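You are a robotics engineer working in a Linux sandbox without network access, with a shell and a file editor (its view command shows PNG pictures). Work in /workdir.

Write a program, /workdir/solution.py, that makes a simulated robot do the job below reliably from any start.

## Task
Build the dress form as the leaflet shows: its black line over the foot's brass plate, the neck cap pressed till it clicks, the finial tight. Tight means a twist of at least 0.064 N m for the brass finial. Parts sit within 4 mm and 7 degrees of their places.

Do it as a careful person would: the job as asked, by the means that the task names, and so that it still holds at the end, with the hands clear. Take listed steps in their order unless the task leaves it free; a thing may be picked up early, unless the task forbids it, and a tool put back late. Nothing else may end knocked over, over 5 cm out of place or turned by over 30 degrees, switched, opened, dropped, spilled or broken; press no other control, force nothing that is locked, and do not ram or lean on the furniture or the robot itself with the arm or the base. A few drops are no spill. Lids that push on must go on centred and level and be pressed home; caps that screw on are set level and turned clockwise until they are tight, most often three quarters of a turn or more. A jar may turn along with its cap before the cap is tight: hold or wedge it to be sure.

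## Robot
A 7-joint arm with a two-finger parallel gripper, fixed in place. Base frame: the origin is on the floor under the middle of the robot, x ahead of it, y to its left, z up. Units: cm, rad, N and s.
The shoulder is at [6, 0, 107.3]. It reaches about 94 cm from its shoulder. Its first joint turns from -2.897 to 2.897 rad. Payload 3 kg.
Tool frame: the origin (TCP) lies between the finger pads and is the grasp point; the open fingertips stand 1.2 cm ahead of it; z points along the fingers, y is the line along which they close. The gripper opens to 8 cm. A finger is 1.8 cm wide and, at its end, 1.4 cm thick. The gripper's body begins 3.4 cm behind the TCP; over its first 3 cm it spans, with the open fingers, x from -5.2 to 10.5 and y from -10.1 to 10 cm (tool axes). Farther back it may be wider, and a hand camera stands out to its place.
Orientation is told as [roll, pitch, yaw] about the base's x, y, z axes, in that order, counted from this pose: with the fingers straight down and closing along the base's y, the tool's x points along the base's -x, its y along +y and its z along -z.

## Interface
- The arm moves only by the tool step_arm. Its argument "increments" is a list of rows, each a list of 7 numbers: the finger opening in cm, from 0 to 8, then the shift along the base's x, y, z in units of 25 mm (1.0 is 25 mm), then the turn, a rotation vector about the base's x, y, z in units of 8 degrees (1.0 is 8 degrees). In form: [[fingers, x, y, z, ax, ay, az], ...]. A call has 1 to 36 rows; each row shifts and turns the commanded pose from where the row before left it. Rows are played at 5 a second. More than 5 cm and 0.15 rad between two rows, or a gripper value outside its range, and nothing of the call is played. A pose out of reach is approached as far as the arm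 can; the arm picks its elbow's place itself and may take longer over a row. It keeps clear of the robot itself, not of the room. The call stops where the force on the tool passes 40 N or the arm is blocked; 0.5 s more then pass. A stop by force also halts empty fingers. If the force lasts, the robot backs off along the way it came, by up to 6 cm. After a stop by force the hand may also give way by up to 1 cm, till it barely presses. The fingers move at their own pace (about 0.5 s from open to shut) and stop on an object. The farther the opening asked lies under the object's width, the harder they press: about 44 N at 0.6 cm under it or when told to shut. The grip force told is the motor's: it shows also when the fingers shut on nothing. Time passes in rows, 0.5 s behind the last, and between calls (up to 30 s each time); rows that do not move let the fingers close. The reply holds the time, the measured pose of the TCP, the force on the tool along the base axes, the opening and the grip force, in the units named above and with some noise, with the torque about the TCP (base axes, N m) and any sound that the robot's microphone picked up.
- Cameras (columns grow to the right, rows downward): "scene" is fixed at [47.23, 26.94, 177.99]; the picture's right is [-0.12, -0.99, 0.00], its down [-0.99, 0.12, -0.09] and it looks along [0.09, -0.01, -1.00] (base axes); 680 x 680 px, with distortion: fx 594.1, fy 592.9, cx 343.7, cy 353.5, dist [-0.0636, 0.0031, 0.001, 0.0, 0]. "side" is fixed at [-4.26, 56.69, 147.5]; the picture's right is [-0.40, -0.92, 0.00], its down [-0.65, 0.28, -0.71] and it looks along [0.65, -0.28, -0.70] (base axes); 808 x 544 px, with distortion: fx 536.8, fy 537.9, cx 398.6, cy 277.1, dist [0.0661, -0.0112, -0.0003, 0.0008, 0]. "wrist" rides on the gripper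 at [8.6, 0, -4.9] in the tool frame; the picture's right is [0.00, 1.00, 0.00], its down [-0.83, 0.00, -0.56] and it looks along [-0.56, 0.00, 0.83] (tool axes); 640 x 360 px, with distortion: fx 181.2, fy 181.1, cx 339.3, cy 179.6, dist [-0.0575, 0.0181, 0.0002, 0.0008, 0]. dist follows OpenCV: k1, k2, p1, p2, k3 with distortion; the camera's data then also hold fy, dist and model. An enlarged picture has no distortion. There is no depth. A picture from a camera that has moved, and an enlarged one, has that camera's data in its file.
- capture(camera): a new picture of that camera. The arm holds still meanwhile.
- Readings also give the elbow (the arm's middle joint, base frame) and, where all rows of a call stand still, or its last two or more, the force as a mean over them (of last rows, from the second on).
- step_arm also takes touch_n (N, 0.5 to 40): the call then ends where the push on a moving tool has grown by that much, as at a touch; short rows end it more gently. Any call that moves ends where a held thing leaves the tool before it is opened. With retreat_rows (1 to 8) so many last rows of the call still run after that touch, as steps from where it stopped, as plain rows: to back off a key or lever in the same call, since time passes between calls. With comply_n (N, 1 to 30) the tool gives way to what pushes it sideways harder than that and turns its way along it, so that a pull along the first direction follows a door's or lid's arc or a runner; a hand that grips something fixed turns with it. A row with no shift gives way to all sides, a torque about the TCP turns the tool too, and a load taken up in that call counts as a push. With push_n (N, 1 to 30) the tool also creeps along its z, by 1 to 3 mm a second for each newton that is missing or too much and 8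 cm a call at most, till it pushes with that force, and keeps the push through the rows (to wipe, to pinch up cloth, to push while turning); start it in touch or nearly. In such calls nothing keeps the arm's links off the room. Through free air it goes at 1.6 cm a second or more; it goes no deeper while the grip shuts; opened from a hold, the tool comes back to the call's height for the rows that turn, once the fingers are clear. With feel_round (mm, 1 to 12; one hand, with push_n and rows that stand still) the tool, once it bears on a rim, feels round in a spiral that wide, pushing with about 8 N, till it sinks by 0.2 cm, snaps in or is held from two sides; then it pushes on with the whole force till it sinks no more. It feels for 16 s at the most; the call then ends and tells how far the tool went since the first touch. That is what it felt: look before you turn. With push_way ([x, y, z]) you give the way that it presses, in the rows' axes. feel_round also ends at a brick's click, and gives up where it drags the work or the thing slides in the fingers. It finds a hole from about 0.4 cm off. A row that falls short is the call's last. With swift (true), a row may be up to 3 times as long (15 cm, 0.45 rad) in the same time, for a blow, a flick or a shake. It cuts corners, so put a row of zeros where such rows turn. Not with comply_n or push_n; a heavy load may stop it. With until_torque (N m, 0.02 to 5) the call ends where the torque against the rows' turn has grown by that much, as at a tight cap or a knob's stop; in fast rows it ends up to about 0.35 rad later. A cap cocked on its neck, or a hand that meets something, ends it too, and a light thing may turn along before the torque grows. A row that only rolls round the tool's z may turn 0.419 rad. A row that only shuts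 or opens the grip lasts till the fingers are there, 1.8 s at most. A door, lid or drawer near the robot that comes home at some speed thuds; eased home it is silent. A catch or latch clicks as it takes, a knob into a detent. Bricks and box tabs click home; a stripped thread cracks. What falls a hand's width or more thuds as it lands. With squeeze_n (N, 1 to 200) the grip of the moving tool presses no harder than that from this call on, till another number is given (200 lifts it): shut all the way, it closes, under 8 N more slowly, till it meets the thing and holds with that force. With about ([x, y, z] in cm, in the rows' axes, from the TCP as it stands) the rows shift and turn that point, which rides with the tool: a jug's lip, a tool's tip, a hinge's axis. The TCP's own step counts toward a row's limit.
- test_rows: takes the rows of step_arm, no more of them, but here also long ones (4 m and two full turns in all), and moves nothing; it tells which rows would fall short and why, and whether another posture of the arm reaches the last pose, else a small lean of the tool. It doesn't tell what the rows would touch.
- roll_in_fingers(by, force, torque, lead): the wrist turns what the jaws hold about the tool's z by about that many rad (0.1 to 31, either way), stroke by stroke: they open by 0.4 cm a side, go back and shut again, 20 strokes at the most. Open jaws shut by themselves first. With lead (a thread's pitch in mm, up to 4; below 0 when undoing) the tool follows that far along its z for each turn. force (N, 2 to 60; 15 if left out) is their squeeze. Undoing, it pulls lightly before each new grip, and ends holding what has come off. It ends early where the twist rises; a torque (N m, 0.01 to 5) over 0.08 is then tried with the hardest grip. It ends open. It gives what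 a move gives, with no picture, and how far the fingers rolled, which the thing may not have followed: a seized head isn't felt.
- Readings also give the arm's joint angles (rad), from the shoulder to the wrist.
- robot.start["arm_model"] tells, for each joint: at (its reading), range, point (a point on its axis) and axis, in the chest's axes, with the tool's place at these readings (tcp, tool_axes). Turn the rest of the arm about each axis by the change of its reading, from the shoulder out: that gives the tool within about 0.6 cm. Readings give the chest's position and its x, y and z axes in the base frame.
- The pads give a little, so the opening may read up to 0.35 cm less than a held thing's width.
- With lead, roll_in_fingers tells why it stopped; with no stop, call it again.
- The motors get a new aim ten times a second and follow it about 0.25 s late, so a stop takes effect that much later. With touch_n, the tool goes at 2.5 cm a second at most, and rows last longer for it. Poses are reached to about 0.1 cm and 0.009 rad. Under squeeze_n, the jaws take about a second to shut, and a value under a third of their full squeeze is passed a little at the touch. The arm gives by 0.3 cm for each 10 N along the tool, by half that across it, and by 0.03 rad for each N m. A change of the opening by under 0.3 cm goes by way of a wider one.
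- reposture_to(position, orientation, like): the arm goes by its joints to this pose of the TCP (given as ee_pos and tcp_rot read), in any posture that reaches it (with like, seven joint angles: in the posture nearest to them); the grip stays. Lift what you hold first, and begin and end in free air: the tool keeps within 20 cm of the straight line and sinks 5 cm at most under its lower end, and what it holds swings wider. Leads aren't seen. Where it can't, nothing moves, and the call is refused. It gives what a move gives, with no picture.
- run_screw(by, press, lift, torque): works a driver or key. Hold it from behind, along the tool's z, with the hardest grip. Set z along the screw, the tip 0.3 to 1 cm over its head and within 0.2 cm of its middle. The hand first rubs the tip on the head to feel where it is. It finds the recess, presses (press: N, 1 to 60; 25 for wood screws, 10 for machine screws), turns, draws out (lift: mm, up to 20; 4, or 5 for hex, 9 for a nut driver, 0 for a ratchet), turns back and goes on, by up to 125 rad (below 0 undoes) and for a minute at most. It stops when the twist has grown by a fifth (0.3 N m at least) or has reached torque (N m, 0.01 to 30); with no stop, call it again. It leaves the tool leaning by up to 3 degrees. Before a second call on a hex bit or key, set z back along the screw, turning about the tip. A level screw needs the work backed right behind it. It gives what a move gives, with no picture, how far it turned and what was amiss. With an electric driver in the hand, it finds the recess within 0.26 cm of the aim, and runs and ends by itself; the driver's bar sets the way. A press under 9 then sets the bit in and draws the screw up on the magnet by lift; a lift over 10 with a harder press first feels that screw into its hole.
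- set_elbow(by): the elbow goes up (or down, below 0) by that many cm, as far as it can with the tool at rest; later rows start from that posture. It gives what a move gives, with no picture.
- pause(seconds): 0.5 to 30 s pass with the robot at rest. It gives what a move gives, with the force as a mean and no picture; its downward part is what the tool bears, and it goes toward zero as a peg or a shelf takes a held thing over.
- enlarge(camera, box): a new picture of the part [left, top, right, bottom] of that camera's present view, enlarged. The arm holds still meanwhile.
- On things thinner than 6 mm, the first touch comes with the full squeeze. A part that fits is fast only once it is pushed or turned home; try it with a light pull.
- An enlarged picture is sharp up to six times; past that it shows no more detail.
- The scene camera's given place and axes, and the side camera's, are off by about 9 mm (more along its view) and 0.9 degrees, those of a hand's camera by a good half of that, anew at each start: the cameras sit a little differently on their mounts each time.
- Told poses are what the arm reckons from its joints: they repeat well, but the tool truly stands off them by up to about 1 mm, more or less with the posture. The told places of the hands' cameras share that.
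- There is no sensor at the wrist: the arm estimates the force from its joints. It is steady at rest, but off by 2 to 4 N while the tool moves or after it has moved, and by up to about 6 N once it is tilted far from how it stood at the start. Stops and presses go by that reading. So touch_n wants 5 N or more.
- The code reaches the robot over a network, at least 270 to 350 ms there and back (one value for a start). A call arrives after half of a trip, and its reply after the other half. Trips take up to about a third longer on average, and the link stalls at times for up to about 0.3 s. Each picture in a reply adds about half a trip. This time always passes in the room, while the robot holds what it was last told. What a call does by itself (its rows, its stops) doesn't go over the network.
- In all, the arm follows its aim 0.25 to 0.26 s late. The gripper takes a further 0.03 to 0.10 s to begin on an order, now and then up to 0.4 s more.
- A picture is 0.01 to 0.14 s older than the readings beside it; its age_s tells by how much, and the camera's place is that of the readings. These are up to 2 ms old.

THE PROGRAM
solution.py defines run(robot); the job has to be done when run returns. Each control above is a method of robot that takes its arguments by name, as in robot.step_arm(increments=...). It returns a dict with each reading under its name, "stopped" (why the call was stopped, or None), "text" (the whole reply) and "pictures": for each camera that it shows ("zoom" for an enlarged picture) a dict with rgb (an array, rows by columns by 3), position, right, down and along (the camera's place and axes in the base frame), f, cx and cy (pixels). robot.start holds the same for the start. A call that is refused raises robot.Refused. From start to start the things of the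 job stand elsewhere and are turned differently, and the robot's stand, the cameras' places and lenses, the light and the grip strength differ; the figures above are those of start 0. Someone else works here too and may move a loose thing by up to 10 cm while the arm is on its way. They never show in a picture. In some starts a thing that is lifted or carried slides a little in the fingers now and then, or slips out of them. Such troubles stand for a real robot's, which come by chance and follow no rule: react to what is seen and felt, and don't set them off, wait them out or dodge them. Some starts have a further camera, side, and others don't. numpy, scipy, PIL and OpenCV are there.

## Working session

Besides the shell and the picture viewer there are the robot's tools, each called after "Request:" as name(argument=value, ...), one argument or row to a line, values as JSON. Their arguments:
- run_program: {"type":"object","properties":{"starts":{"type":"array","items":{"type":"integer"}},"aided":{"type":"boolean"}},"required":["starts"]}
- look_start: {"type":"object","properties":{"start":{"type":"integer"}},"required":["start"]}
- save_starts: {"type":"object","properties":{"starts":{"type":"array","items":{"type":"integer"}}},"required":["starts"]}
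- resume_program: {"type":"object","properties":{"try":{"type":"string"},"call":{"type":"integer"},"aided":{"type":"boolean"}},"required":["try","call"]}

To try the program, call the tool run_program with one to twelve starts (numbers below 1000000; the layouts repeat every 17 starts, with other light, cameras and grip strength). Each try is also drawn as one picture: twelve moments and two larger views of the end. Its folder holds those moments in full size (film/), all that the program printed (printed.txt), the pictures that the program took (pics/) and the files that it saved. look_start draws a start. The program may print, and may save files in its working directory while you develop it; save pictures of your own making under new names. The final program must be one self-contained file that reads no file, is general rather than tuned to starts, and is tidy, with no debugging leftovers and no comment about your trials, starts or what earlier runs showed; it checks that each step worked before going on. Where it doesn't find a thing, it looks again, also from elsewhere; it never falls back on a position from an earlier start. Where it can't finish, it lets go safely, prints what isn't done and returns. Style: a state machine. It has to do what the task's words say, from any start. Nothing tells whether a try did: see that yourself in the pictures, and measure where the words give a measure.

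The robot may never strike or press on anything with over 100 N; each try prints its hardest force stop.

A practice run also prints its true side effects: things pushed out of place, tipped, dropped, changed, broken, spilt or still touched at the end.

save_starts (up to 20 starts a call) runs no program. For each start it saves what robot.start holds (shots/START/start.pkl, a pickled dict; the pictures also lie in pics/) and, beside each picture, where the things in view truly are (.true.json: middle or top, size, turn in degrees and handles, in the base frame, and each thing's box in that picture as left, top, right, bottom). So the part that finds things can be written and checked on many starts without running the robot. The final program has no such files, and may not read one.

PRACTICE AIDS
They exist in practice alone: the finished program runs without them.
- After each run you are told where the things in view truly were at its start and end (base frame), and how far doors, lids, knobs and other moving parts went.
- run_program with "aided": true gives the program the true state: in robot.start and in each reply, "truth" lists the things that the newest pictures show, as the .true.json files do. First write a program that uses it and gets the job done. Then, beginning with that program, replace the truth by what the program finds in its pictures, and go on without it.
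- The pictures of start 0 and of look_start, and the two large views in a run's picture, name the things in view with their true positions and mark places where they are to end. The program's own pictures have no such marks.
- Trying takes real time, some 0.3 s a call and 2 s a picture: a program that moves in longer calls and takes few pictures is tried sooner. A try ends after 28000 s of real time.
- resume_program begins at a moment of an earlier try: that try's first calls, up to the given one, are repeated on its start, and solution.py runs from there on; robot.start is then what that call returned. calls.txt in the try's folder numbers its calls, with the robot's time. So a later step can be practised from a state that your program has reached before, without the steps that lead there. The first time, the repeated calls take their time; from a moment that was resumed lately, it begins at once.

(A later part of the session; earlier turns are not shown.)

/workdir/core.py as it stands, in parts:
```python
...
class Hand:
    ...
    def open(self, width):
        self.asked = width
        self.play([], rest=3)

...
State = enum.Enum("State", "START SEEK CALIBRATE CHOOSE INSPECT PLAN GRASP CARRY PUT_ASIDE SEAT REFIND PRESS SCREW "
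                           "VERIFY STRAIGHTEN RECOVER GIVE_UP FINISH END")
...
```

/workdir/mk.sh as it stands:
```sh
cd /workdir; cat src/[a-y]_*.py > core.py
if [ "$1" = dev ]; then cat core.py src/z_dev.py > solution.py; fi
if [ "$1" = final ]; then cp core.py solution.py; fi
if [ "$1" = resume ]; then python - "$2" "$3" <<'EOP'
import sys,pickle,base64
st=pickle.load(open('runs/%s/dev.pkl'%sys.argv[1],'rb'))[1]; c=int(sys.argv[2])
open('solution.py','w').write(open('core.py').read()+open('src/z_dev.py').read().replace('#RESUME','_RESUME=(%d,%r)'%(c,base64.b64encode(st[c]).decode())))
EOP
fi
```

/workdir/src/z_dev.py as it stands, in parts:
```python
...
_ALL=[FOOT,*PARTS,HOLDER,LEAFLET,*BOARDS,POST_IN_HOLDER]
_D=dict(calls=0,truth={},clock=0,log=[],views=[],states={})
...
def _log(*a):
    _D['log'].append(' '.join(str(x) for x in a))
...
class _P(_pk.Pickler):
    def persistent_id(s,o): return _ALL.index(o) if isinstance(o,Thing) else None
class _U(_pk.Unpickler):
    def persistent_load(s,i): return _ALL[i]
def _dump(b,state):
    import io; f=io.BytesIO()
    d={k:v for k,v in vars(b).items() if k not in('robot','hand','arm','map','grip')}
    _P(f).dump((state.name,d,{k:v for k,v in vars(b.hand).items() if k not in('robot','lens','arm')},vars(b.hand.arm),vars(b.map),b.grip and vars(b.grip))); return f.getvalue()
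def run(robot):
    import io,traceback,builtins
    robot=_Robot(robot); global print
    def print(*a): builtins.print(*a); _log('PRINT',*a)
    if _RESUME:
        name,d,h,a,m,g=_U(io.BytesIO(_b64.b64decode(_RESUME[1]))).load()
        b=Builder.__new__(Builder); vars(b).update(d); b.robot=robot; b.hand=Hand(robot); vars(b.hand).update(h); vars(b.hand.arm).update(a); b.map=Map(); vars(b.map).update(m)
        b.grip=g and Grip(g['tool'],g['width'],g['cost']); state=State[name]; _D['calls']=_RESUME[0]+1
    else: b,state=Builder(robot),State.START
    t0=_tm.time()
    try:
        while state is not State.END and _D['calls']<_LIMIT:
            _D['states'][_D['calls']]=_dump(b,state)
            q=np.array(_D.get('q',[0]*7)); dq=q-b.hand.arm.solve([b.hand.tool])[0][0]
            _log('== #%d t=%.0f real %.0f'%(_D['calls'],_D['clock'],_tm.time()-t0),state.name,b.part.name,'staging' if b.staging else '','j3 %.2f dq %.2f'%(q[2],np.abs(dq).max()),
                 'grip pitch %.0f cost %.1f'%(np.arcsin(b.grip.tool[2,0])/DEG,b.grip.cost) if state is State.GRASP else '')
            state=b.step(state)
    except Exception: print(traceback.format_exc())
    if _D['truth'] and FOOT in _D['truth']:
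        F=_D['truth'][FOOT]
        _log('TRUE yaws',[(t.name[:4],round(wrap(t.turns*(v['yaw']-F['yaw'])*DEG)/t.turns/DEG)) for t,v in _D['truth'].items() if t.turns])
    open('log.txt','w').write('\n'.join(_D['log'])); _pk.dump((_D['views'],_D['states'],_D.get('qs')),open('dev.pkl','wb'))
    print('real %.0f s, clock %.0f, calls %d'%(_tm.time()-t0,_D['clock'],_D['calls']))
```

```bash
cd /workdir && python - <<'EOF'
s=open('src/z_dev.py').read()
s=s.replace("    def persistent_id(s,o): return _ALL.index(o) if isinstance(o,Thing) else None","    def persistent_id(s,o): return _ALL.index(o) if isinstance(o,Thing) else o.name if isinstance(o,State) else None")
s=s.replace("    def persistent_load(s,i): return _ALL[i]","    def persistent_load(s,i): return State[i] if isinstance(i,str) else _ALL[i]")
s=s.replace("            _D['states'][_D['calls']]=_dump(b,state)\n","            try: _D['states'][_D['calls']]=_dump(b,state)\n            except Exception as e: _log('dump failed',e)\n")
open('src/z_dev.py','w').write(s)
EOF
sh mk.sh dev && python -c "import solution"
```

```text
(no output)
```

Request:
run_program(
  starts=[119,120],
  aided=true,
)

```text
start 119: the program ran to its end; ended at 984 s after 424 calls; force stops 0; side effects: none; picture: runs/017_start119/film.png
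truly, at the start (base frame, cm): dress form foot middle [60.0, 36.6, 75.2], turned 71.0 degrees; pin cushion middle [53.7, 52.5, 75.7], turned -72.0 degrees; turned post middle [47.0, 48.9, 79.6], turned -45.0 degrees; oval plate middle [39.0, 61.2, 76.2], turned -147.0 degrees; hip section middle [82.1, 8.5, 78.2], turned -114.0 degrees; waist section middle [27.3, 41.8, 77.3], turned 155.0 degrees; bust section middle [71.5, 25.2, 77.9], turned 110.0 degrees; shoulder section middle [51.1, 68.6, 77.8], turned -102.0 degrees; neck cap middle [58.0, 10.2, 75.1], turned 83.0 degrees; brass finial middle [90.9, 21.5, 76.2], turned -8.0 degrees; dress form parts board middle [78.1, 17.8, 74.4], turned -46.0 degrees; dress form parts board middle [41.4, 54.6, 75.2], turned -45.0 degrees; dress form leaflet middle [80.3, 53.8, 87.3], turned -42.0 degrees
truly, at the end (base frame, cm): dress form foot middle [60.0, 36.6, 75.2], turned 71.0 degrees; pin cushion middle [60.0, 36.6, 77.3], turned -73.0 degrees; turned post middle [60.0, 36.7, 79.5], turned -109.0 degrees; oval plate middle [60.0, 36.7, 84.0], turned -109.0 degrees; hip section middle [59.9, 36.8, 86.9], turned 69.0 degrees; waist section middle [60.0, 36.7, 91.6], turned 70.0 degrees; bust section middle [60.5, 36.6, 96.0], turned 72.0 degrees; shoulder section middle [60.2, 36.6, 100.4], turned 72.0 degrees; neck cap middle [60.1, 36.7, 104.0], turned -35.0 degrees; brass finial middle [60.1, 36.7, 105.7], turned -130.0 degrees
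The dress form is built.
real 1688 s, clock 984, calls 424

start 120: the program ran to its end; ended at 1048 s after 471 calls; force stops 0; side effects: none; picture: runs/017_start120/film.png
truly, at the start (base frame, cm): dress form foot middle [60.1, 48.0, 75.2], turned -105.0 degrees; pin cushion middle [48.6, 36.5, 74.9], turned -23.0 degrees; turned post middle [43.6, 59.2, 79.6], turned -45.0 degrees; oval plate middle [19.0, 66.8, 76.2], turned 10.0 degrees; hip section middle [87.5, 26.1, 78.2], turned 5.0 degrees; waist section middle [49.0, 64.1, 78.1], turned -134.0 degrees; bust section middle [78.5, 16.2, 77.9], turned 130.0 degrees; shoulder section middle [34.9, 77.0, 78.1], turned -67.0 degrees; neck cap middle [59.2, 16.5, 75.1], turned -81.0 degrees; brass finial middle [76.4, 37.5, 76.2], turned 160.0 degrees; dress form parts board middle [38.0, 64.8, 75.2], turned -45.0 degrees
truly, at the end (base frame, cm): dress form foot middle [60.1, 48.0, 75.2], turned -105.0 degrees; pin cushion middle [60.2, 48.0, 77.3], turned -170.0 degrees; turned post middle [60.1, 48.0, 79.5], turned -103.0 degrees; oval plate middle [60.1, 48.1, 84.0], turned -103.0 degrees; hip section middle [60.4, 48.0, 86.9], turned -103.0 degrees; waist section middle [60.2, 48.0, 91.6], turned -105.0 degrees; bust section middle [59.8, 48.1, 96.0], turned -104.0 degrees; shoulder section middle [60.1, 48.0, 100.4], turned -105.0 degrees; neck cap middle [60.2, 48.0, 104.0], turned -113.0 degrees; brass finial middle [60.2, 48.0, 105.7], turned -170.0 degrees
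pin cushion, carry: the arm was stopped: stopped in row 8: the held thing left the tool; the commanded pose is now the measured one
pin cushion, carry: it has left the fingers
pin cushion, grasp: it is no longer where it was measured
pin cushion, inspect: it is not where it was thought to be
The dress form is built.
real 1873 s, clock 1048, calls 471
```

```bash
cd /workdir && cat runs/017_start119/log.txt | cut -c1-230
```

```text
== #1 t=0 real 0 START foot  j3 0.00 dq 2.31 
== #2 t=3 real 2 SEEK foot  j3 0.01 dq 0.01 
   located foot [60.37 37.56 74.01] tilt 1 err [ 0.38  0.94 -0.01] yaw 1.2 tilt 0.8/0
   located pin cushion [54.32 53.48 74.64] tilt 3 err [ 0.66  1.01 -0.15] yaw 0.0 tilt 3.0/0
   located post in its holder [47.66 50.01 74.6 ] tilt 0 err [ 0.66  1.1  -0.31] yaw -0.3 tilt 0.3/0
   located oval plate [39.8  62.38 74.48] tilt 1 err [ 0.8   1.16 -0.27] yaw -1.2 tilt 0.8/0
   located hip section [82.13  9.51 74.35] tilt 1 err [ 0.19  0.92 -0.49] yaw -0.8 tilt 0.6/0
   located waist section [27.92 43.   74.32] tilt 1 err [0.59 1.14 0.28] yaw -0.5 tilt 0.6/0
   located bust section [71.37 26.   74.57] tilt 1 err [ 0.29  0.89 -0.27] yaw -0.2 tilt 1.2/0
   located shoulder section [51.67 69.2  74.52] tilt 8 err [ 0.82  0.92 -0.02] yaw -0.2 tilt 8.0/8
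   located neck cap [58.09 11.33 74.35] tilt 1 err [0.09 1.13 0.4 ] yaw 0.0 tilt 0.7/0
   located finial [91.13 22.36 74.37] tilt 1 err [ 0.28  0.85 -0.54] yaw 0.0 tilt 1.2/0
== #15 t=12 real 42 CALIBRATE foot  j3 -0.03 dq 0.03 
   recognise foot 0.84 [0.84] moved [-0.18 -0.78  0.12] err [0.19 0.18 0.11] yaw 1.6 tilt 0.2/0 cpu 0.2
   calib [-0.13 -0.41 -0.16] [-0.02 -0.03  0.05] [0.7  0.65] err [-0.05 -0.17 -0.01] yaw -30.8 tilt 0.0/0
   calib [ 0.06 -0.4  -0.05] [-0.15 -0.02  0.08] [0.73 0.67 0.7 ] err [-0.02  0.08 -0.01] yaw -42.7 tilt 0.0/0
   calib [ 0.06 -0.36 -0.04] [-0.12 -0.04  0.06] [0.72 0.65 0.67 0.58] err [-0.01  0.06  0.02] yaw -39.8 tilt 0.0/0
   calib [ 0.05 -0.37 -0.03] [-0.14 -0.05  0.14] [0.81 0.76 0.75 0.8  0.69] err [-0.    0.07  0.02] yaw 0.7 tilt 0.1/0
   calib [ 0.07 -0.38 -0.04] [-0.14 -0.06  0.11] [0.82 0.76 0.76 0.79 0.66 0.76] err [-0.01  0.06  0.02] yaw 0.6 tilt 0.1/0
   calib [ 0.07 -0.38 -0.04] [-0.15 -0.05  0.09] [0.82 0.76 0.76 0.79 0.67 0.78 0.75] err [-0.01  0.07  0.02] yaw 0.7 tilt 0.1/0
== #36 t=73 real 111 CHOOSE foot  j3 -0.05 dq 0.06 
== #36 t=73 real 111 INSPECT pin cushion staging j3 -0.05 dq 0.06 
   recognise pin cushion 0.82 [0.82] moved [ 0.01 -0.08  0.3 ] err [0.19 0.03 0.15] yaw 0.0 tilt 3.0/0 cpu 0.1
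   recognise pin cushion 0.85 [0.88 0.82] moved [-0.2   0.04 -0.13] err [0.04 0.07 0.02] yaw 0.0 tilt 0.4/0 cpu 0.2
== #40 t=88 real 126 PLAN pin cushion staging j3 0.10 dq 0.10 
== #40 t=88 real 129 GRASP pin cushion staging j3 0.10 dq 0.10 grip pitch 12 cost 1.0
   fit grasp pin cushion [0.84] moved [-0.01  0.03  0.03] -0.0 err [0.03 0.1  0.05] yaw 0.0 tilt 0.1/0
     #47 step_arm {'touch_n': 6} [53.82, 52.57, 76.34] F [-0.4, 1.2, 0.6] open 8.0 
   creep from [0.14 0.65 2.94] to [ 0.09 -0.03 -0.04] turn [-0.03 -0.22  0.1 ]
     #48 step_arm {'squeeze_n': 12} [53.79, 52.57, 76.36] F [0.0, 1.2, -0.2] open 5.48 
== #49 t=112 real 155 CARRY pin cushion staging j3 0.02 dq 0.02 
   in_hand 0.84 shift [ 0.08  0.02 -0.03] turn [-0.01  0.19 -0.02] err [-0.   -0.03 -0.  ] yaw 0.0 tilt 0.5/0
== #52 t=117 real 166 PUT_ASIDE pin cushion staging j3 0.09 dq 0.09 
   in_hand 0.57 shift [-0.02  0.02  0.17] turn [0.14 0.37 0.25] err [0.04 0.01 0.05] yaw 0.0 tilt 0.7/6
     #55 step_arm {'touch_n': 6} [28.82, 55.04, 76.82] F [-0.8, 0.8, -0.3] open 5.42 stopped in row 5: the force on the tool changed by as much as was asked; the commanded pose now lies on the row's line, as far along as the tool 
   creep from [-0.02 -0.04  2.19] to [-0.02  0.07  1.55] turn [ 0.08 -0.32  0.1 ]
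== #57 t=126 real 180 CHOOSE pin cushion staging j3 0.11 dq 0.11 
== #57 t=126 real 180 INSPECT finial staging j3 0.11 dq 0.11 
   recognise finial 0.84 [0.84] moved [0.18 0.02 0.47] err [ 0.04  0.1  -0.07] yaw 0.0 tilt 0.9/0 cpu 0.1
   recognise finial 0.84 [0.84 0.84] moved [-0.01  0.01  0.01] err [ 0.03  0.09 -0.06] yaw 0.0 tilt 0.6/0 cpu 0.1
== #63 t=141 real 198 PLAN finial staging j3 -0.01 dq 0.01 
== #63 t=141 real 200 GRASP finial staging j3 -0.01 dq 0.01 grip pitch 36 cost 2.4
   fit grasp finial [0.92] moved [-0.08 -0.03  0.04] -0.0 err [-0.05  0.06 -0.02] yaw 0.0 tilt 0.5/0
     #73 step_arm {'touch_n': 6} [90.82, 21.62, 76.92] F [-2.5, 0.7, 0.9] open 4.45 
   creep from [-1.7  -0.46  2.5 ] to [-0.02  0.06  0.05] turn [ 0.18 -0.18 -0.11]
     #74 step_arm {'squeeze_n': 40} [90.81, 21.6, 76.88] F [-2.1, 0.8, 1.0] open 2.18 
== #75 t=170 real 230 CARRY finial staging j3 0.05 dq 0.09 
   in_hand 0.87 shift [ 0.15  0.03 -0.03] turn [-0.04  0.29 -0.19] err [0.02 0.02 0.02] yaw 0.0 tilt 0.5/0
== #78 t=176 real 240 PUT_ASIDE finial staging j3 0.06 dq 0.01 
   in_hand 0.88 shift [ 0.03  0.   -0.01] turn [-0.03 -0.12 -0.09] err [ 0.02 -0.    0.05] yaw 0.0 tilt 0.4/1
     #81 step_arm {'touch_n': 6} [68.14, 12.45, 76.84] F [-1.4, 0.3, 0.9] open 2.18 stopped in row 6: the force on the tool changed by as much as was asked; the commanded pose now lies on the row's line, as far along as the tool g
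   creep from [0.02 0.03 2.14] to [ 0.01 -0.02  1.39] turn [ 0.03 -0.09  0.17]
== #83 t=185 real 254 CHOOSE finial staging j3 0.07 dq 0.01 
== #83 t=185 real 254 INSPECT pin cushion  j3 0.07 dq 0.01 
   recognise pin cushion 0.85 [0.85] moved [ 0.14  0.11 -0.3 ] err [0.01 0.09 0.07] yaw 0.0 tilt 0.4/0 cpu 0.1
   recognise pin cushion 0.86 [0.85 0.86] moved [-0.04 -0.   -0.02] err [-0.03  0.08  0.05] yaw 0.0 tilt 0.1/0 cpu 0.2
== #88 t=196 real 268 PLAN pin cushion  j3 -0.19 dq 0.21 
== #88 t=196 real 269 GRASP pin cushion  j3 -0.19 dq 0.21 grip pitch 0 cost 0.0
   fit grasp pin cushion [0.82] moved [-0.01 -0.01  0.01] 0.0 err [-0.03  0.07  0.06] yaw 0.0 tilt 0.2/0
     #94 step_arm {'touch_n': 6} [28.82, 55.09, 76.27] F [-0.6, 0.2, 1.3] open 7.98 
   creep from [-0.03  0.    3.  ] to [-0.04  0.02  0.04] turn [-0.28 -0.32 -0.03]
     #95 step_arm {'squeeze_n': 12} [28.82, 55.07, 76.27] F [-0.5, 1.4, 0.7] open 5.63 
== #96 t=215 real 292 CARRY pin cushion  j3 0.01 dq 0.01 
   in_hand 0.81 shift [ 0.06  0.02 -0.01] turn [-0.6   0.52  0.03] err [-0.08  0.01  0.02] yaw 0.0 tilt 0.6/0
== #99 t=222 real 305 SEAT pin cushion  j3 -0.11 dq 0.11 
   in_hand 0.78 shift [-0.05  0.01  0.02] turn [-0.16 -0.06  0.04] err [-0.02  0.02  0.03] yaw 0.0 tilt 0.1/0
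   fit seat foot [0.83] moved [0.02 0.02 0.  ] 0.1 err [0.02 0.08 0.02] yaw 0.8 tilt 0.1/0
     #107 step_arm {'touch_n': 6} [59.98, 36.57, 77.84] F [-1.4, 0.9, 1.7] open 5.63 stopped in row 5: the force on the tool changed by as much as was asked; the commanded pose now lies on the row's line, as far along as the tool 
   creep from [0.   0.03 1.11] to [-0.06 -0.09  0.51] turn [-0.12  0.13  0.38]
== #109 t=236 real 328 INSPECT pin cushion  j3 -0.10 dq 0.10 
   recognise pin cushion 0.83 [0.83] moved [-0.09 -0.09  0.14] err [-0.11 -0.09  0.2 ] yaw 0.0 tilt 1.9/0 cpu 0.1
   recognise pin cushion 0.79 [0.81 0.78] moved [ 0.13  0.1  -0.14] err [ 0.01 -0.    0.06] yaw 0.0 tilt 0.9/0 cpu 0.2
== #114 t=244 real 341 CHOOSE pin cushion  j3 -0.02 dq 0.01 
== #114 t=244 real 341 INSPECT post  j3 -0.02 dq 0.01 
   recognise post 0.70 [0.7] moved [-0.06 -0.12  0.29] err [ 0.09  0.01 -0.02] yaw -4.6 tilt 0.4/0 cpu 0.2
   recognise post 0.75 [0.79 0.7 ] moved [-0.05  0.05  0.1 ] err [-0.    0.11  0.08] yaw -3.3 tilt 0.1/0 cpu 0.4
== #119 t=254 real 353 PLAN post  j3 -0.01 dq 0.00 
== #119 t=254 real 353 GRASP post  j3 -0.01 dq 0.00 grip pitch -0 cost 0.0
   fit grasp post [0.76] moved [-0.01  0.   -0.  ] 0.5 err [-0.    0.09  0.07] yaw -2.8 tilt 0.2/0
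     #124 step_arm {'touch_n': 6} [47.1, 48.99, 84.15] F [-0.3, 1.5, 1.9] open 2.98 
   creep from [-0.08  0.01  3.05] to [0.08 0.03 0.03] turn [-0.16 -0.11 -0.41]
     #125 step_arm {'squeeze_n': 40} [47.12, 48.95, 84.08] F [-0.9, 0.6, 1.8] open 0.84 
== #126 t=270 real 375 CARRY post  j3 0.05 dq 0.05 
   in_hand 0.73 shift [-0.08  0.04  0.13] turn [-0.16 -0.02  0.09] err [-0.03  0.11 -0.05] yaw 0.7 tilt 0.1/0
== #129 t=275 real 385 SEAT post  j3 -0.17 dq 0.17 
   in_hand 0.80 shift [-0.01 -0.    0.02] turn [0.07 0.21 0.25] err [0.05 0.09 0.04] yaw 0.1 tilt 0.2/0
   fit seat foot [0.74] moved [-0.02  0.01  0.  ] 0.3 err [-0.    0.09  0.02] yaw 1.0 tilt 0.0/0
     #137 step_arm {'touch_n': 6} [59.96, 36.63, 84.1] F [0.0, 0.9, 2.1] open 0.82 stopped in row 18: the force on the tool changed by as much as was asked; the commanded pose now lies on the row's line, as far along as the tool g
   creep from [ 0.06 -0.07  4.36] to [-0.03  0.06  0.48] turn [-0.24 -0.14 -0.05]
== #139 t=291 real 413 INSPECT post  j3 -0.18 dq 0.18 
   recognise post 0.71 [0.71] moved [ 0.03  0.2  -0.03] err [ 0.02  0.14 -0.02] yaw 1.1 tilt 0.9/0 cpu 0.2
   recognise post 0.70 [0.72 0.68] moved [-0.03 -0.17  0.08] err [-0.01  0.02  0.06] yaw 2.4 tilt 0.3/0 cpu 0.3
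== #144 t=299 real 425 CHOOSE post  j3 -0.01 dq 0.00 
== #144 t=299 real 425 INSPECT oval plate  j3 -0.01 dq 0.00 
   recognise oval plate 0.88 [0.88] moved [-0.07 -0.15  0.37] err [0.04 0.04 0.1 ] yaw -0.1 tilt 0.3/0 cpu 0.1
   recognise oval plate 0.84 [0.85 0.83] moved [-0.03 -0.01  0.01] err [0.02 0.04 0.11] yaw -0.1 tilt 0.1/0 cpu 0.3
== #149 t=310 real 438 PLAN oval plate  j3 -0.01 dq 0.01 
== #149 t=310 real 438 GRASP oval plate  j3 -0.01 dq 0.01 grip pitch 0 cost 0.0
   fit grasp oval plate [0.91] moved [0.04 0.02 0.01] -0.0 err [0.06 0.06 0.12] yaw -0.1 tilt 0.2/0
     #154 step_arm {'touch_n': 6} [39.06, 61.22, 77.14] F [-0.2, 0.7, 0.8] open 3.74 
   creep from [-0.    0.07  3.  ] to [-0.   -0.04 -0.03] turn [ 0.06  0.13 -0.15]
     #155 step_arm {'squeeze_n': 40} [39.06, 61.22, 77.17] F [0.3, 1.2, 0.9] open 1.55 
== #156 t=324 real 457 CARRY oval plate  j3 -0.21 dq 0.22 
   in_hand 0.88 shift [0.03 0.03 0.06] turn [-0.07 -0.03 -0.02] err [ 0.05  0.06 -0.01] yaw -0.3 tilt 0.2/0
== #158 t=329 real 467 SEAT oval plate  j3 -0.18 dq 0.18 
   in_hand 0.80 shift [-0.04  0.    0.52] turn [ 0.    0.36 -0.  ] err [0.08 0.06 0.04] yaw 0.4 tilt 0.5/1
   fit seat post [0.75] moved [ 0.01 -0.01  0.  ] 0.2 err [0.02 0.02 0.06] yaw 2.6 tilt 0.2/0
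     #166 step_arm {'touch_n': 6} [60.01, 36.64, 85.48] F [-0.9, 1.4, 0.7] open 1.55 stopped in row 10: the force on the tool changed by as much as was asked; the commanded pose now lies on the row's line, as far along as the tool
   creep from [0.04 0.06 2.46] to [-0.03 -0.02  0.43] turn [-0.02  0.08 -0.16]
== #168 t=343 real 496 INSPECT oval plate  j3 -0.16 dq 0.16 
   recognise oval plate 0.82 [0.82] moved [0.03 0.04 0.03] err [0.02 0.1  0.09] yaw 0.2 tilt 0.2/0 cpu 0.2
   recognise oval plate 0.84 [0.87 0.81] moved [-0.   -0.03  0.01] err [0.01 0.07 0.09] yaw 0.2 tilt 0.4/0 cpu 0.3
== #172 t=349 real 506 CHOOSE oval plate  j3 0.11 dq 0.10 
== #172 t=349 real 506 INSPECT hip section  j3 0.11 dq 0.10 
   recognise hip section 0.77 [0.77] moved [ 0.02 -0.05  0.53] err [0.01 0.04 0.04] yaw -0.1 tilt 0.3/0 cpu 0.2
   rightway 1.25 err [0.01 0.04 0.04] yaw -0.1 tilt 0.3/0
   recognise hip section 0.76 [0.77 0.76] moved [ 0.02  0.   -0.02] err [0.02 0.05 0.02] yaw 0.0 tilt 0.1/0 cpu 0.3
   rightway 2.37 err [0.02 0.05 0.02] yaw 0.0 tilt 0.1/0
== #179 t=365 real 524 PLAN hip section  j3 -0.02 dq 0.02 
== #179 t=365 real 524 GRASP hip section  j3 -0.02 dq 0.02 grip pitch 0 cost 0.3
   fit grasp hip section [0.8] moved [-0.01  0.02  0.03] -0.2 err [-0.    0.08  0.05] yaw -0.2 tilt 0.2/0
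     #187 step_arm {'touch_n': 6} [82.03, 8.66, 81.03] F [0.8, 0.8, 0.9] open 4.49 
   creep from [-0.07  0.02  2.93] to [0.08 0.01 0.03] turn [ 0.06 -0.47  0.29]
     #188 step_arm {'squeeze_n': 40} [82.04, 8.64, 81.06] F [-0.1, 0.5, 0.9] open 2.35 
== #189 t=388 real 550 CARRY hip section  j3 0.07 dq 0.07 
   in_hand 0.73 shift [-0.07  0.04  0.05] turn [-0.4  -0.68  0.35] err [-0.03  0.05  0.04] yaw -0.2 tilt 0.1/0
== #193 t=397 real 569 SEAT hip section  j3 -0.00 dq 0.00 
   in_hand 0.70 shift [-0.02  0.    0.  ] turn [-0.07 -0.26 -0.26] err [ 0.09 -0.01  0.05] yaw 0.4 tilt 0.3/0
   fit seat oval plate [0.86] moved [0.02 0.01 0.  ] 0.2 err [0.04 0.09 0.09] yaw 0.3 tilt 0.4/0
     #201 step_arm {'touch_n': 6} [59.95, 36.64, 89.75] F [-0.2, 1.0, 1.4] open 2.35 stopped in row 11: the force on the tool changed by as much as was asked; the commanded pose now lies on the row's line, as far along as the tool
   creep from [0.05 0.02 2.77] to [-0.03 -0.03  0.48] turn [ 0.3  -0.23  0.1 ]
== #203 t=411 real 597 INSPECT hip section  j3 0.02 dq 0.02 
   recognise hip section 0.71 [0.71] moved [-0.08  0.01 -0.01] err [0.   0.03 0.03] yaw 0.0 tilt 0.1/0 cpu 0.2
   rightway 1.46 err [0.   0.03 0.03] yaw 0.0 tilt 0.1/0
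   recognise hip section 0.73 [0.75 0.7 ] moved [-0.01 -0.01  0.01] err [-0.    0.03  0.04] yaw 0.4 tilt 0.2/0 cpu 0.3
   rightway 1.49 err [-0.    0.03  0.04] yaw 0.4 tilt 0.2/0
== #207 t=418 real 608 CHOOSE hip section  j3 0.24 dq 0.24 
== #207 t=418 real 608 INSPECT waist section  j3 0.24 dq 0.24 
   recognise waist section 0.77 [0.77] moved [-0.02  0.06 -0.21] err [-0.03  0.05  0.07] yaw 0.1 tilt 0.2/0 cpu 0.2
   rightway 1.70 err [-0.03  0.05  0.07] yaw 0.1 tilt 0.2/0
   recognise waist section 0.77 [0.78 0.76] moved [ 0.01  0.01 -0.01] err [-0.03  0.05  0.06] yaw -0.2 tilt 0.2/0 cpu 0.3
   rightway 1.82 err [-0.03  0.05  0.06] yaw -0.2 tilt 0.2/0
== #213 t=431 real 624 PLAN waist section  j3 0.06 dq 0.05 
== #213 t=431 real 624 GRASP waist section  j3 0.06 dq 0.05 grip pitch 0 cost 0.0
   fit grasp waist section [0.65] moved [ 0.    0.   -0.01] 0.4 err [-0.04  0.06  0.05] yaw 0.2 tilt 0.4/0
     #217 step_arm {'touch_n': 6} [27.23, 41.94, 80.04] F [0.2, -0.8, 0.1] open 3.72 
   creep from [-0.    0.08  2.97] to [-0.03  0.04  0.02] turn [ 0.05  0.08 -0.23]
     #218 step_arm {'squeeze_n': 40} [27.23, 41.93, 80.06] F [0.5, -0.1, 0.6] open 1.53 
== #219 t=443 real 640 CARRY waist section  j3 0.02 dq 0.03 
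   in_hand 0.63 shift [0.06 0.01 0.04] turn [0.26 0.03 0.01] err [-0.04  0.11 -0.  ] yaw 0.0 tilt 0.6/1
== #223 t=451 real 656 SEAT waist section  j3 -0.01 dq 0.01 
   in_hand 0.73 shift [ 0.03  0.   -0.04] turn [ 0.14 -0.52  0.43] err [0.05 0.1  0.03] yaw -0.3 tilt 0.5/0
   fit seat hip section [0.72] moved [ 0.04  0.04 -0.  ] 0.0 err [0.04 0.07 0.04] yaw 0.4 tilt 0.3/0
     #231 step_arm {'touch_n': 6} [60.04, 36.88, 94.31] F [-0.2, 1.7, 0.9] open 1.53 stopped in row 11: the force on the tool changed by as much as was asked; the commanded pose now lies on the row's line, as far along as the tool
   creep from [-0.07 -0.04  2.79] to [-0.02  0.05  0.52] turn [-0.07 -0.16  0.35]
== #233 t=465 real 683 INSPECT waist section  j3 -0.00 dq 0.00 
   recognise waist section 0.71 [0.71] moved [-0.13 -0.09  0.03] err [-0.09  0.    0.07] yaw 0.2 tilt 1.5/0 cpu 0.2
   rightway 1.82 err [-0.09  0.    0.07] yaw 0.2 tilt 1.5/0
   recognise waist section 0.68 [0.68 0.67] moved [ 0.18  0.03 -0.05] err [-0.01  0.02  0.02] yaw 0.3 tilt 0.3/0 cpu 4.1
   rightway 2.67 err [-0.01  0.02  0.02] yaw 0.3 tilt 0.3/0
   recognise waist section 0.67 [0.65 0.68 0.67] moved [-0.   -0.01 -0.01] err [-0.01  0.02  0.02] yaw 0.2 tilt 0.2/0 cpu 5.1
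   rightway 2.67 err [-0.01  0.02  0.02] yaw 0.2 tilt 0.2/0
== #242 t=488 real 720 CHOOSE waist section  j3 0.02 dq 0.01 
== #242 t=488 real 720 INSPECT bust section  j3 0.02 dq 0.01 
   recognise bust section 0.75 [0.75] moved [ 0.04 -0.06  0.35] err [-0.05  0.    0.08] yaw 0.4 tilt 0.5/0 cpu 0.2
   rightway 1.70 err [-0.05  0.    0.08] yaw 0.4 tilt 0.5/0
   recognise bust section 0.76 [0.81 0.71] moved [ 0.02 -0.   -0.02] err [-0.03  0.    0.06] yaw -0.0 tilt 0.5/0 cpu 0.3
   rightway 1.83 err [-0.03  0.    0.06] yaw -0.0 tilt 0.5/0
== #246 t=501 real 736 PLAN bust section  j3 0.16 dq 0.15 
== #246 t=501 real 736 GRASP bust section  j3 0.16 dq 0.15 grip pitch 0 cost 0.0
   fit grasp bust section [0.77] moved [0.01 0.02 0.01] -0.4 err [-0.03  0.02  0.07] yaw -0.5 tilt 0.2/0
     #250 step_arm {'touch_n': 6} [71.14, 25.11, 80.45] F [-0.3, 1.0, 0.5] open 3.78 
   creep from [-0.03  0.03  2.98] to [0.04 0.02 0.02] turn [ 0.14  0.15 -0.33]
     #251 step_arm {'squeeze_n': 40} [71.15, 25.11, 80.45] F [0.5, 1.2, 0.6] open 1.53 
== #252 t=514 real 754 CARRY bust section  j3 0.01 dq 0.01 
   in_hand 0.68 shift [0.07 0.03 0.01] turn [-0.18  0.03  0.51] err [0.   0.05 0.06] yaw -1.3 tilt 0.3/0
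== #254 t=518 real 763 SEAT bust section  j3 -0.02 dq 0.02 
   in_hand 0.63 shift [-0.02  0.01  0.01] turn [-0.08 -0.12 -0.11] err [-0.01  0.03  0.02] yaw -0.7 tilt 0.2/0
   fit seat waist section [0.71] moved [0.02 0.06 0.  ] -0.2 err [0.01 0.07 0.02] yaw -0.0 tilt 0.3/0
     #262 step_arm {'touch_n': 6} [60.04, 36.73, 98.51] F [-0.1, 1.1, 1.1] open 1.53 stopped in row 11: the force on the tool changed by as much as was asked; the commanded pose now lies on the row's line, as far along as the tool
   creep from [-0.02  0.1   2.78] to [-0.04 -0.07  0.51] turn [-0.03 -0.02 -0.01]
== #264 t=532 real 791 INSPECT bust section  j3 -0.02 dq 0.02 
   recognise bust section 0.70 [0.7] moved [-0.05  0.03  0.01] err [-0.01 -0.02  0.03] yaw -0.2 tilt 1.1/0 cpu 0.2
   rightway 1.70 err [-0.01 -0.02  0.03] yaw -0.2 tilt 1.1/0
   recognise bust section 0.67 [0.68 0.65] moved [ 0.07 -0.01 -0.04] err [ 0.03 -0.01 -0.  ] yaw -0.3 tilt 0.6/0 cpu 2.3
   rightway 1.78 err [ 0.03 -0.01 -0.  ] yaw -0.3 tilt 0.6/0
   recognise bust section 0.67 [0.67 0.68 0.64] moved [0.04 0.01 0.01] err [ 0.04 -0.    0.01] yaw -0.1 tilt 0.2/0 cpu 3.2
   rightway 2.75 err [ 0.04 -0.    0.01] yaw -0.1 tilt 0.2/0
== #270 t=546 real 815 CHOOSE bust section  j3 0.12 dq 0.11 
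== #270 t=546 real 815 INSPECT shoulder section  j3 0.12 dq 0.11 
   recognise shoulder section 0.85 [0.85] moved [ 0.01 -0.03  0.13] err [0.07 0.01 0.11] yaw 0.2 tilt 7.9/8 cpu 0.2
   rightway 1.82 err [0.07 0.01 0.11] yaw 0.2 tilt 7.9/8
   recognise shoulder section 0.79 [0.76 0.82] moved [ 0.    0.   -0.01] err [ 0.06 -0.01  0.1 ] yaw 0.4 tilt 7.6/8 cpu 0.3
   rightway 2.83 err [ 0.06 -0.01  0.1 ] yaw 0.4 tilt 7.6/8
== #277 t=564 real 835 PLAN shoulder section  j3 0.04 dq 0.03 
== #277 t=564 real 836 GRASP shoulder section  j3 0.04 dq 0.03 grip pitch -24 cost 1.8
   fit grasp shoulder section [0.85] moved [-0.01  0.02 -0.01] -0.2 err [0.06 0.02 0.09] yaw 0.2 tilt 7.7/8
     #283 step_arm {'touch_n': 6} [51.48, 68.78, 80.06] F [-0.5, 1.0, 0.4] open 4.81 
   creep from [-0.72 -0.51  2.87] to [ 0.01 -0.04 -0.06] turn [0.03 0.1  0.21]
     #284 step_arm {'squeeze_n': 40} [51.48, 68.78, 80.08] F [-0.2, 1.3, 0.8] open 2.73 
== #285 t=582 real 858 CARRY shoulder section  j3 -0.01 dq 0.01 
   in_hand 0.81 shift [ 0.03  0.03 -0.02] turn [-0.03 -0.06 -0.29] err [0.03 0.04 0.09] yaw 0.3 tilt 7.7/8
== #290 t=594 real 880 SEAT shoulder section  j3 0.07 dq 0.07 
   in_hand 0.80 shift [-0.03  0.01  0.04] turn [0.08 0.46 0.02] err [-0.05  0.03  0.07] yaw -0.3 tilt 0.5/0
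   fit seat bust section [0.7] moved [-0.01  0.03 -0.  ] -0.1 err [0.03 0.03 0.01] yaw -0.2 tilt 0.2/0
     #298 step_arm {'touch_n': 6} [60.03, 36.81, 102.67] F [1.2, 1.9, 1.1] open 2.73 stopped in row 12: the force on the tool changed by as much as was asked; the commanded pose now lies on the row's line, as far along as the tool
   creep from [0.04 0.01 2.92] to [-0.02  0.02  0.47] turn [-0.04 -0.4  -0.13]
== #300 t=609 real 910 INSPECT shoulder section  j3 0.09 dq 0.09 
   recognise shoulder section 0.78 [0.78] moved [-0.04 -0.02  0.  ] err [ 0.02  0.02 -0.01] yaw 0.3 tilt 0.1/0 cpu 0.2
   rightway 1.50 err [ 0.02  0.02 -0.01] yaw 0.3 tilt 0.1/0
   recognise shoulder section 0.78 [0.81 0.75] moved [-0.01  0.01  0.02] err [0.01 0.03 0.01] yaw -0.1 tilt 0.1/0 cpu 0.4
   rightway 2.56 err [0.01 0.03 0.01] yaw -0.1 tilt 0.1/0
== #304 t=615 real 921 CHOOSE shoulder section  j3 -0.03 dq 0.04 
== #304 t=615 real 921 INSPECT neck cap  j3 -0.03 dq 0.04 
   recognise neck cap 0.91 [0.91] moved [ 0.17  0.01 -0.35] err [-0.    0.11  0.05] yaw 0.0 tilt 0.2/0 cpu 0.1
   recognise neck cap 0.89 [0.89 0.9 ] moved [ 0.01 -0.04  0.06] err [0.02 0.08 0.1 ] yaw 0.0 tilt 0.7/0 cpu 0.2
== #309 t=626 real 934 PLAN neck cap  j3 0.02 dq 0.00 
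== #309 t=626 real 935 GRASP neck cap  j3 0.02 dq 0.00 grip pitch -0 cost 0.0
   fit grasp neck cap [0.87] moved [-0.02 -0.02 -0.  ] 0.0 err [-0.01  0.06  0.1 ] yaw 0.0 tilt 0.3/0
     #315 step_arm {'touch_n': 6} [58.05, 10.28, 75.37] F [0.7, 1.3, 0.7] open 5.0 
   creep from [-0.02 -0.    3.03] to [ 0.07  0.02 -0.01] turn [ 0.3   0.05 -0.47]
     #316 step_arm {'squeeze_n': 40} [58.04, 10.28, 75.37] F [0.4, 0.7, 1.2] open 2.75 
== #317 t=643 real 956 CARRY neck cap  j3 0.09 dq 0.11 
   in_hand 0.86 shift [-0.04  0.03 -0.02] turn [-0.07  0.42  0.  ] err [-0.05  0.11 -0.  ] yaw 0.0 tilt 0.3/0
== #320 t=650 real 968 SEAT neck cap  j3 -0.00 dq 0.00 
   in_hand 0.88 shift [-0.01  0.    0.01] turn [-0.05  0.32 -0.  ] err [0.06 0.01 0.01] yaw 0.0 tilt 0.3/0
   fit seat shoulder section [0.67] moved [ 0.07 -0.    0.  ] 0.2 err [0.08 0.03 0.01] yaw 0.1 tilt 0.1/0
     #328 step_arm {'touch_n': 6} [60.06, 36.74, 104.36] F [0.2, 0.7, 1.6] open 2.73 stopped in row 6: the force on the tool changed by as much as was asked; the commanded pose now lies on the row's line, as far along as the tool 
   creep from [ 0.02 -0.02  1.45] to [0.01 0.03 0.43] turn [-0.17 -0.03  0.24]
== #330 t=663 real 995 INSPECT neck cap  j3 -0.04 dq 0.04 
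   recognise neck cap 0.87 [0.87] moved [-0.01  0.01  0.01] err [-0.01  0.09  0.  ] yaw 0.0 tilt 1.0/0 cpu 0.1
   recognise neck cap 0.87 [0.89 0.84] moved [-0.02 -0.01  0.04] err [-0.02  0.07  0.04] yaw 0.0 tilt 1.1/0 cpu 0.2
== #334 t=669 real 1005 PRESS neck cap  j3 -0.07 dq 0.07 
     #341 step_arm {'squeeze_n': 40} [60.12, 36.77, 104.51] F [1.5, 2.4, -0.2] open 2.75 
     #342 step_arm {'push_n': 24} [60.24, 36.82, 104.31] F [0.1, 1.0, 23.9] open 2.75 heard: snap
== #345 t=692 real 1040 INSPECT neck cap  j3 0.17 dq 0.17 
   recognise neck cap 0.89 [0.89] moved [ 0.05  0.04 -0.23] err [0.02 0.12 0.01] yaw 0.0 tilt 0.6/0 cpu 0.1
   recognise neck cap 0.89 [0.92 0.85] moved [-0.01 -0.1   0.09] err [-0.    0.02  0.1 ] yaw 0.0 tilt 0.3/0 cpu 0.3
== #350 t=700 real 1050 CHOOSE neck cap  j3 0.01 dq 0.01 
== #350 t=700 real 1050 INSPECT finial  j3 0.01 dq 0.01 
   recognise finial 0.91 [0.91] moved [ 0.   -0.   -0.03] err [ 0.11 -0.06  0.06] yaw 0.0 tilt 0.2/0 cpu 0.1
   recognise finial 0.85 [0.86 0.84] moved [-0.09  0.04 -0.07] err [ 0.02 -0.01 -0.01] yaw 0.0 tilt 0.5/0 cpu 0.1
== #354 t=709 real 1062 PLAN finial  j3 -0.21 dq 0.23 
== #354 t=709 real 1064 GRASP finial  j3 -0.21 dq 0.23 grip pitch 0 cost 0.0
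   fit grasp finial [0.91] moved [ 0.04 -0.    0.01] 0.0 err [ 0.05 -0.01  0.  ] yaw 0.0 tilt 0.2/0
     #359 step_arm {'touch_n': 6} [68.21, 12.47, 76.58] F [0.5, 0.0, 1.1] open 4.41 
   creep from [-0.03  0.03  2.96] to [-0.02 -0.02 -0.01] turn [-0.02 -0.04 -0.17]
     #360 step_arm {'squeeze_n': 40} [68.21, 12.47, 76.59] F [0.0, 1.0, 0.9] open 2.18 
== #361 t=726 real 1083 CARRY finial  j3 -0.12 dq 0.13 
   in_hand 0.87 shift [0.03 0.03 0.02] turn [ 0.07  0.14 -0.  ] err [ 0.04  0.01 -0.02] yaw 0.0 tilt 0.5/0
== #365 t=734 real 1100 SEAT finial  j3 -0.04 dq 0.04 
   in_hand 0.85 shift [-0.01 -0.    0.  ] turn [-0.01  0.09  0.  ] err [-0.04  0.02 -0.02] yaw 0.0 tilt 0.2/0
   fit seat neck cap [0.8] moved [0.03 0.04 0.  ] -0.0 err [0.03 0.06 0.1 ] yaw 0.0 tilt 0.3/0
     #373 step_arm {'touch_n': 6} [60.17, 36.7, 106.7] F [0.6, 0.9, 2.1] open 2.16 stopped in row 5: the force on the tool changed by as much as was asked; the commanded pose now lies on the row's line, as far along as the tool go
   creep from [-0.03 -0.01  1.17] to [ 0.   -0.05  0.55] turn [0.18 0.03 0.36]
== #375 t=747 real 1127 INSPECT finial  j3 -0.03 dq 0.03 
   recognise finial 0.89 [0.89] moved [-0.06  0.02 -0.01] err [-0.    0.06 -0.02] yaw 0.0 tilt 1.7/0 cpu 0.1
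   recognise finial 0.85 [0.85 0.86] moved [ 0.04 -0.    0.  ] err [ 0.    0.06 -0.02] yaw 0.0 tilt 1.0/0 cpu 0.2
== #379 t=754 real 1136 SCREW finial  j3 0.03 dq 0.02 
     #385 roll_in_fingers {'by': 8, 'force': 15, 'torque': 0.1, 'lead': 1.0} [60.12, 36.76, 106.62] F [0.5, 0.3, 0.4] open 3.53 fingers rolled: 7.994 | strokes: 4
     #387 roll_in_fingers {'by': 8, 'force': 15, 'torque': 0.1, 'lead': 1.0} [60.01, 36.75, 106.48] F [0.5, 1.7, 0.5] open 3.53 fingers rolled: 7.994 | strokes: 4
     #389 roll_in_fingers {'by': 8, 'force': 15, 'torque': 0.1, 'lead': 1.0} [60.11, 36.76, 106.37] F [0.8, 0.8, -0.3] open 3.53 fingers rolled: 7.994 | strokes: 4
     #391 roll_in_fingers {'by': 8, 'force': 15, 'torque': 0.1, 'lead': 1.0} [59.97, 36.81, 106.35] F [1.2, 0.5, -0.4] open 3.53 fingers rolled: 7.994 | strokes: 4
     #393 roll_in_fingers {'by': 8, 'force': 15, 'torque': 0.1, 'lead': 1.0} [60.05, 36.88, 106.26] F [1.5, 1.6, -0.6] open 3.53 fingers rolled: 6.056 | strokes: 5 | stopped: the twist at the wrist rose to the torque asked for
== #395 t=932 real 1584 INSPECT finial  j3 0.48 dq 0.48 
   recognise finial 0.90 [0.9] moved [-0.   -0.11 -0.5 ] err [ 0.09 -0.09  0.08] yaw 0.0 tilt 0.7/0 cpu 0.1
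   recognise finial 0.84 [0.86 0.83] moved [-0.1   0.05 -0.09] err [ 0.01 -0.01 -0.01] yaw 0.0 tilt 0.6/0 cpu 0.2
== #400 t=940 real 1597 CHOOSE finial  j3 -0.03 dq 0.03 
== #400 t=940 real 1597 VERIFY finial  j3 -0.03 dq 0.03 
   fit turned_in_form shoulder section [0.51 0.7 ] moved [-0.07 -0.07  0.01] 0.9 err [-0.01  0.03  0.02] yaw -0.0 tilt 0.1/0
   fit turned_in_form bust section [0.4  0.55] moved [-0.05 -0.04 -0.01] -0.9 err [ 0.03  0.08 -0.  ] yaw -0.1 tilt 0.1/0
   fit turned_in_form waist section [0.35 0.51] moved [-0.04 -0.05  0.01] 0.0 err [-0.02  0.03  0.02] yaw -1.0 tilt 0.3/0
   fit turned_in_form hip section [0.64 0.67] moved [ 0.02 -0.07 -0.02] -1.0 err [0.07 0.02 0.02] yaw 0.4 tilt 0.2/0
   fit turned_in_form oval plate [0.6  0.89] moved [-0.02 -0.01 -0.  ] -0.4 err [0.01 0.07 0.09] yaw -0.0 tilt 0.4/0
== #405 t=949 real 1611 STRAIGHTEN finial  j3 -0.26 dq 0.27 
     #411 step_arm {'squeeze_n': 40} [60.1, 36.77, 104.47] F [1.0, 1.8, -0.1] open 2.79 
== #419 t=973 real 1673 VERIFY finial  j3 -0.15 dq 0.15 
   fit turned_in_form shoulder section [0.68 0.6 ] moved [ 0.1  -0.01 -0.01] -0.5 err [-0.    0.05  0.01] yaw 0.5 tilt 0.2/0
   fit turned_in_form bust section [0.43 0.48] moved [ 0.05  0.02 -0.  ] -1.5 err [-0.08 -0.01 -0.01] yaw -1.6 tilt 0.1/0
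   fit turned_in_form waist section [0.37 0.5 ] moved [ 0.07 -0.02  0.01] -1.1 err [0.04 0.01 0.03] yaw -0.1 tilt 0.2/0
   fit turned_in_form hip section [0.61 0.64] moved [ 0.06  0.01 -0.01] -0.0 err [ 0.02 -0.08  0.01] yaw 0.4 tilt 0.2/0
   fit turned_in_form oval plate [0.86 0.72] moved [0.06 0.   0.  ] -1.6 err [ 0.07 -0.02  0.09] yaw -1.6 tilt 0.4/0
== #423 t=980 real 1685 FINISH finial  j3 0.09 dq 0.09 
PRINT The dress form is built.
TRUE yaws [('foot', 0), ('post', 0), ('oval', 0), ('hip ', -2), ('wais', -1), ('bust', 1), ('shou', 1)]
```

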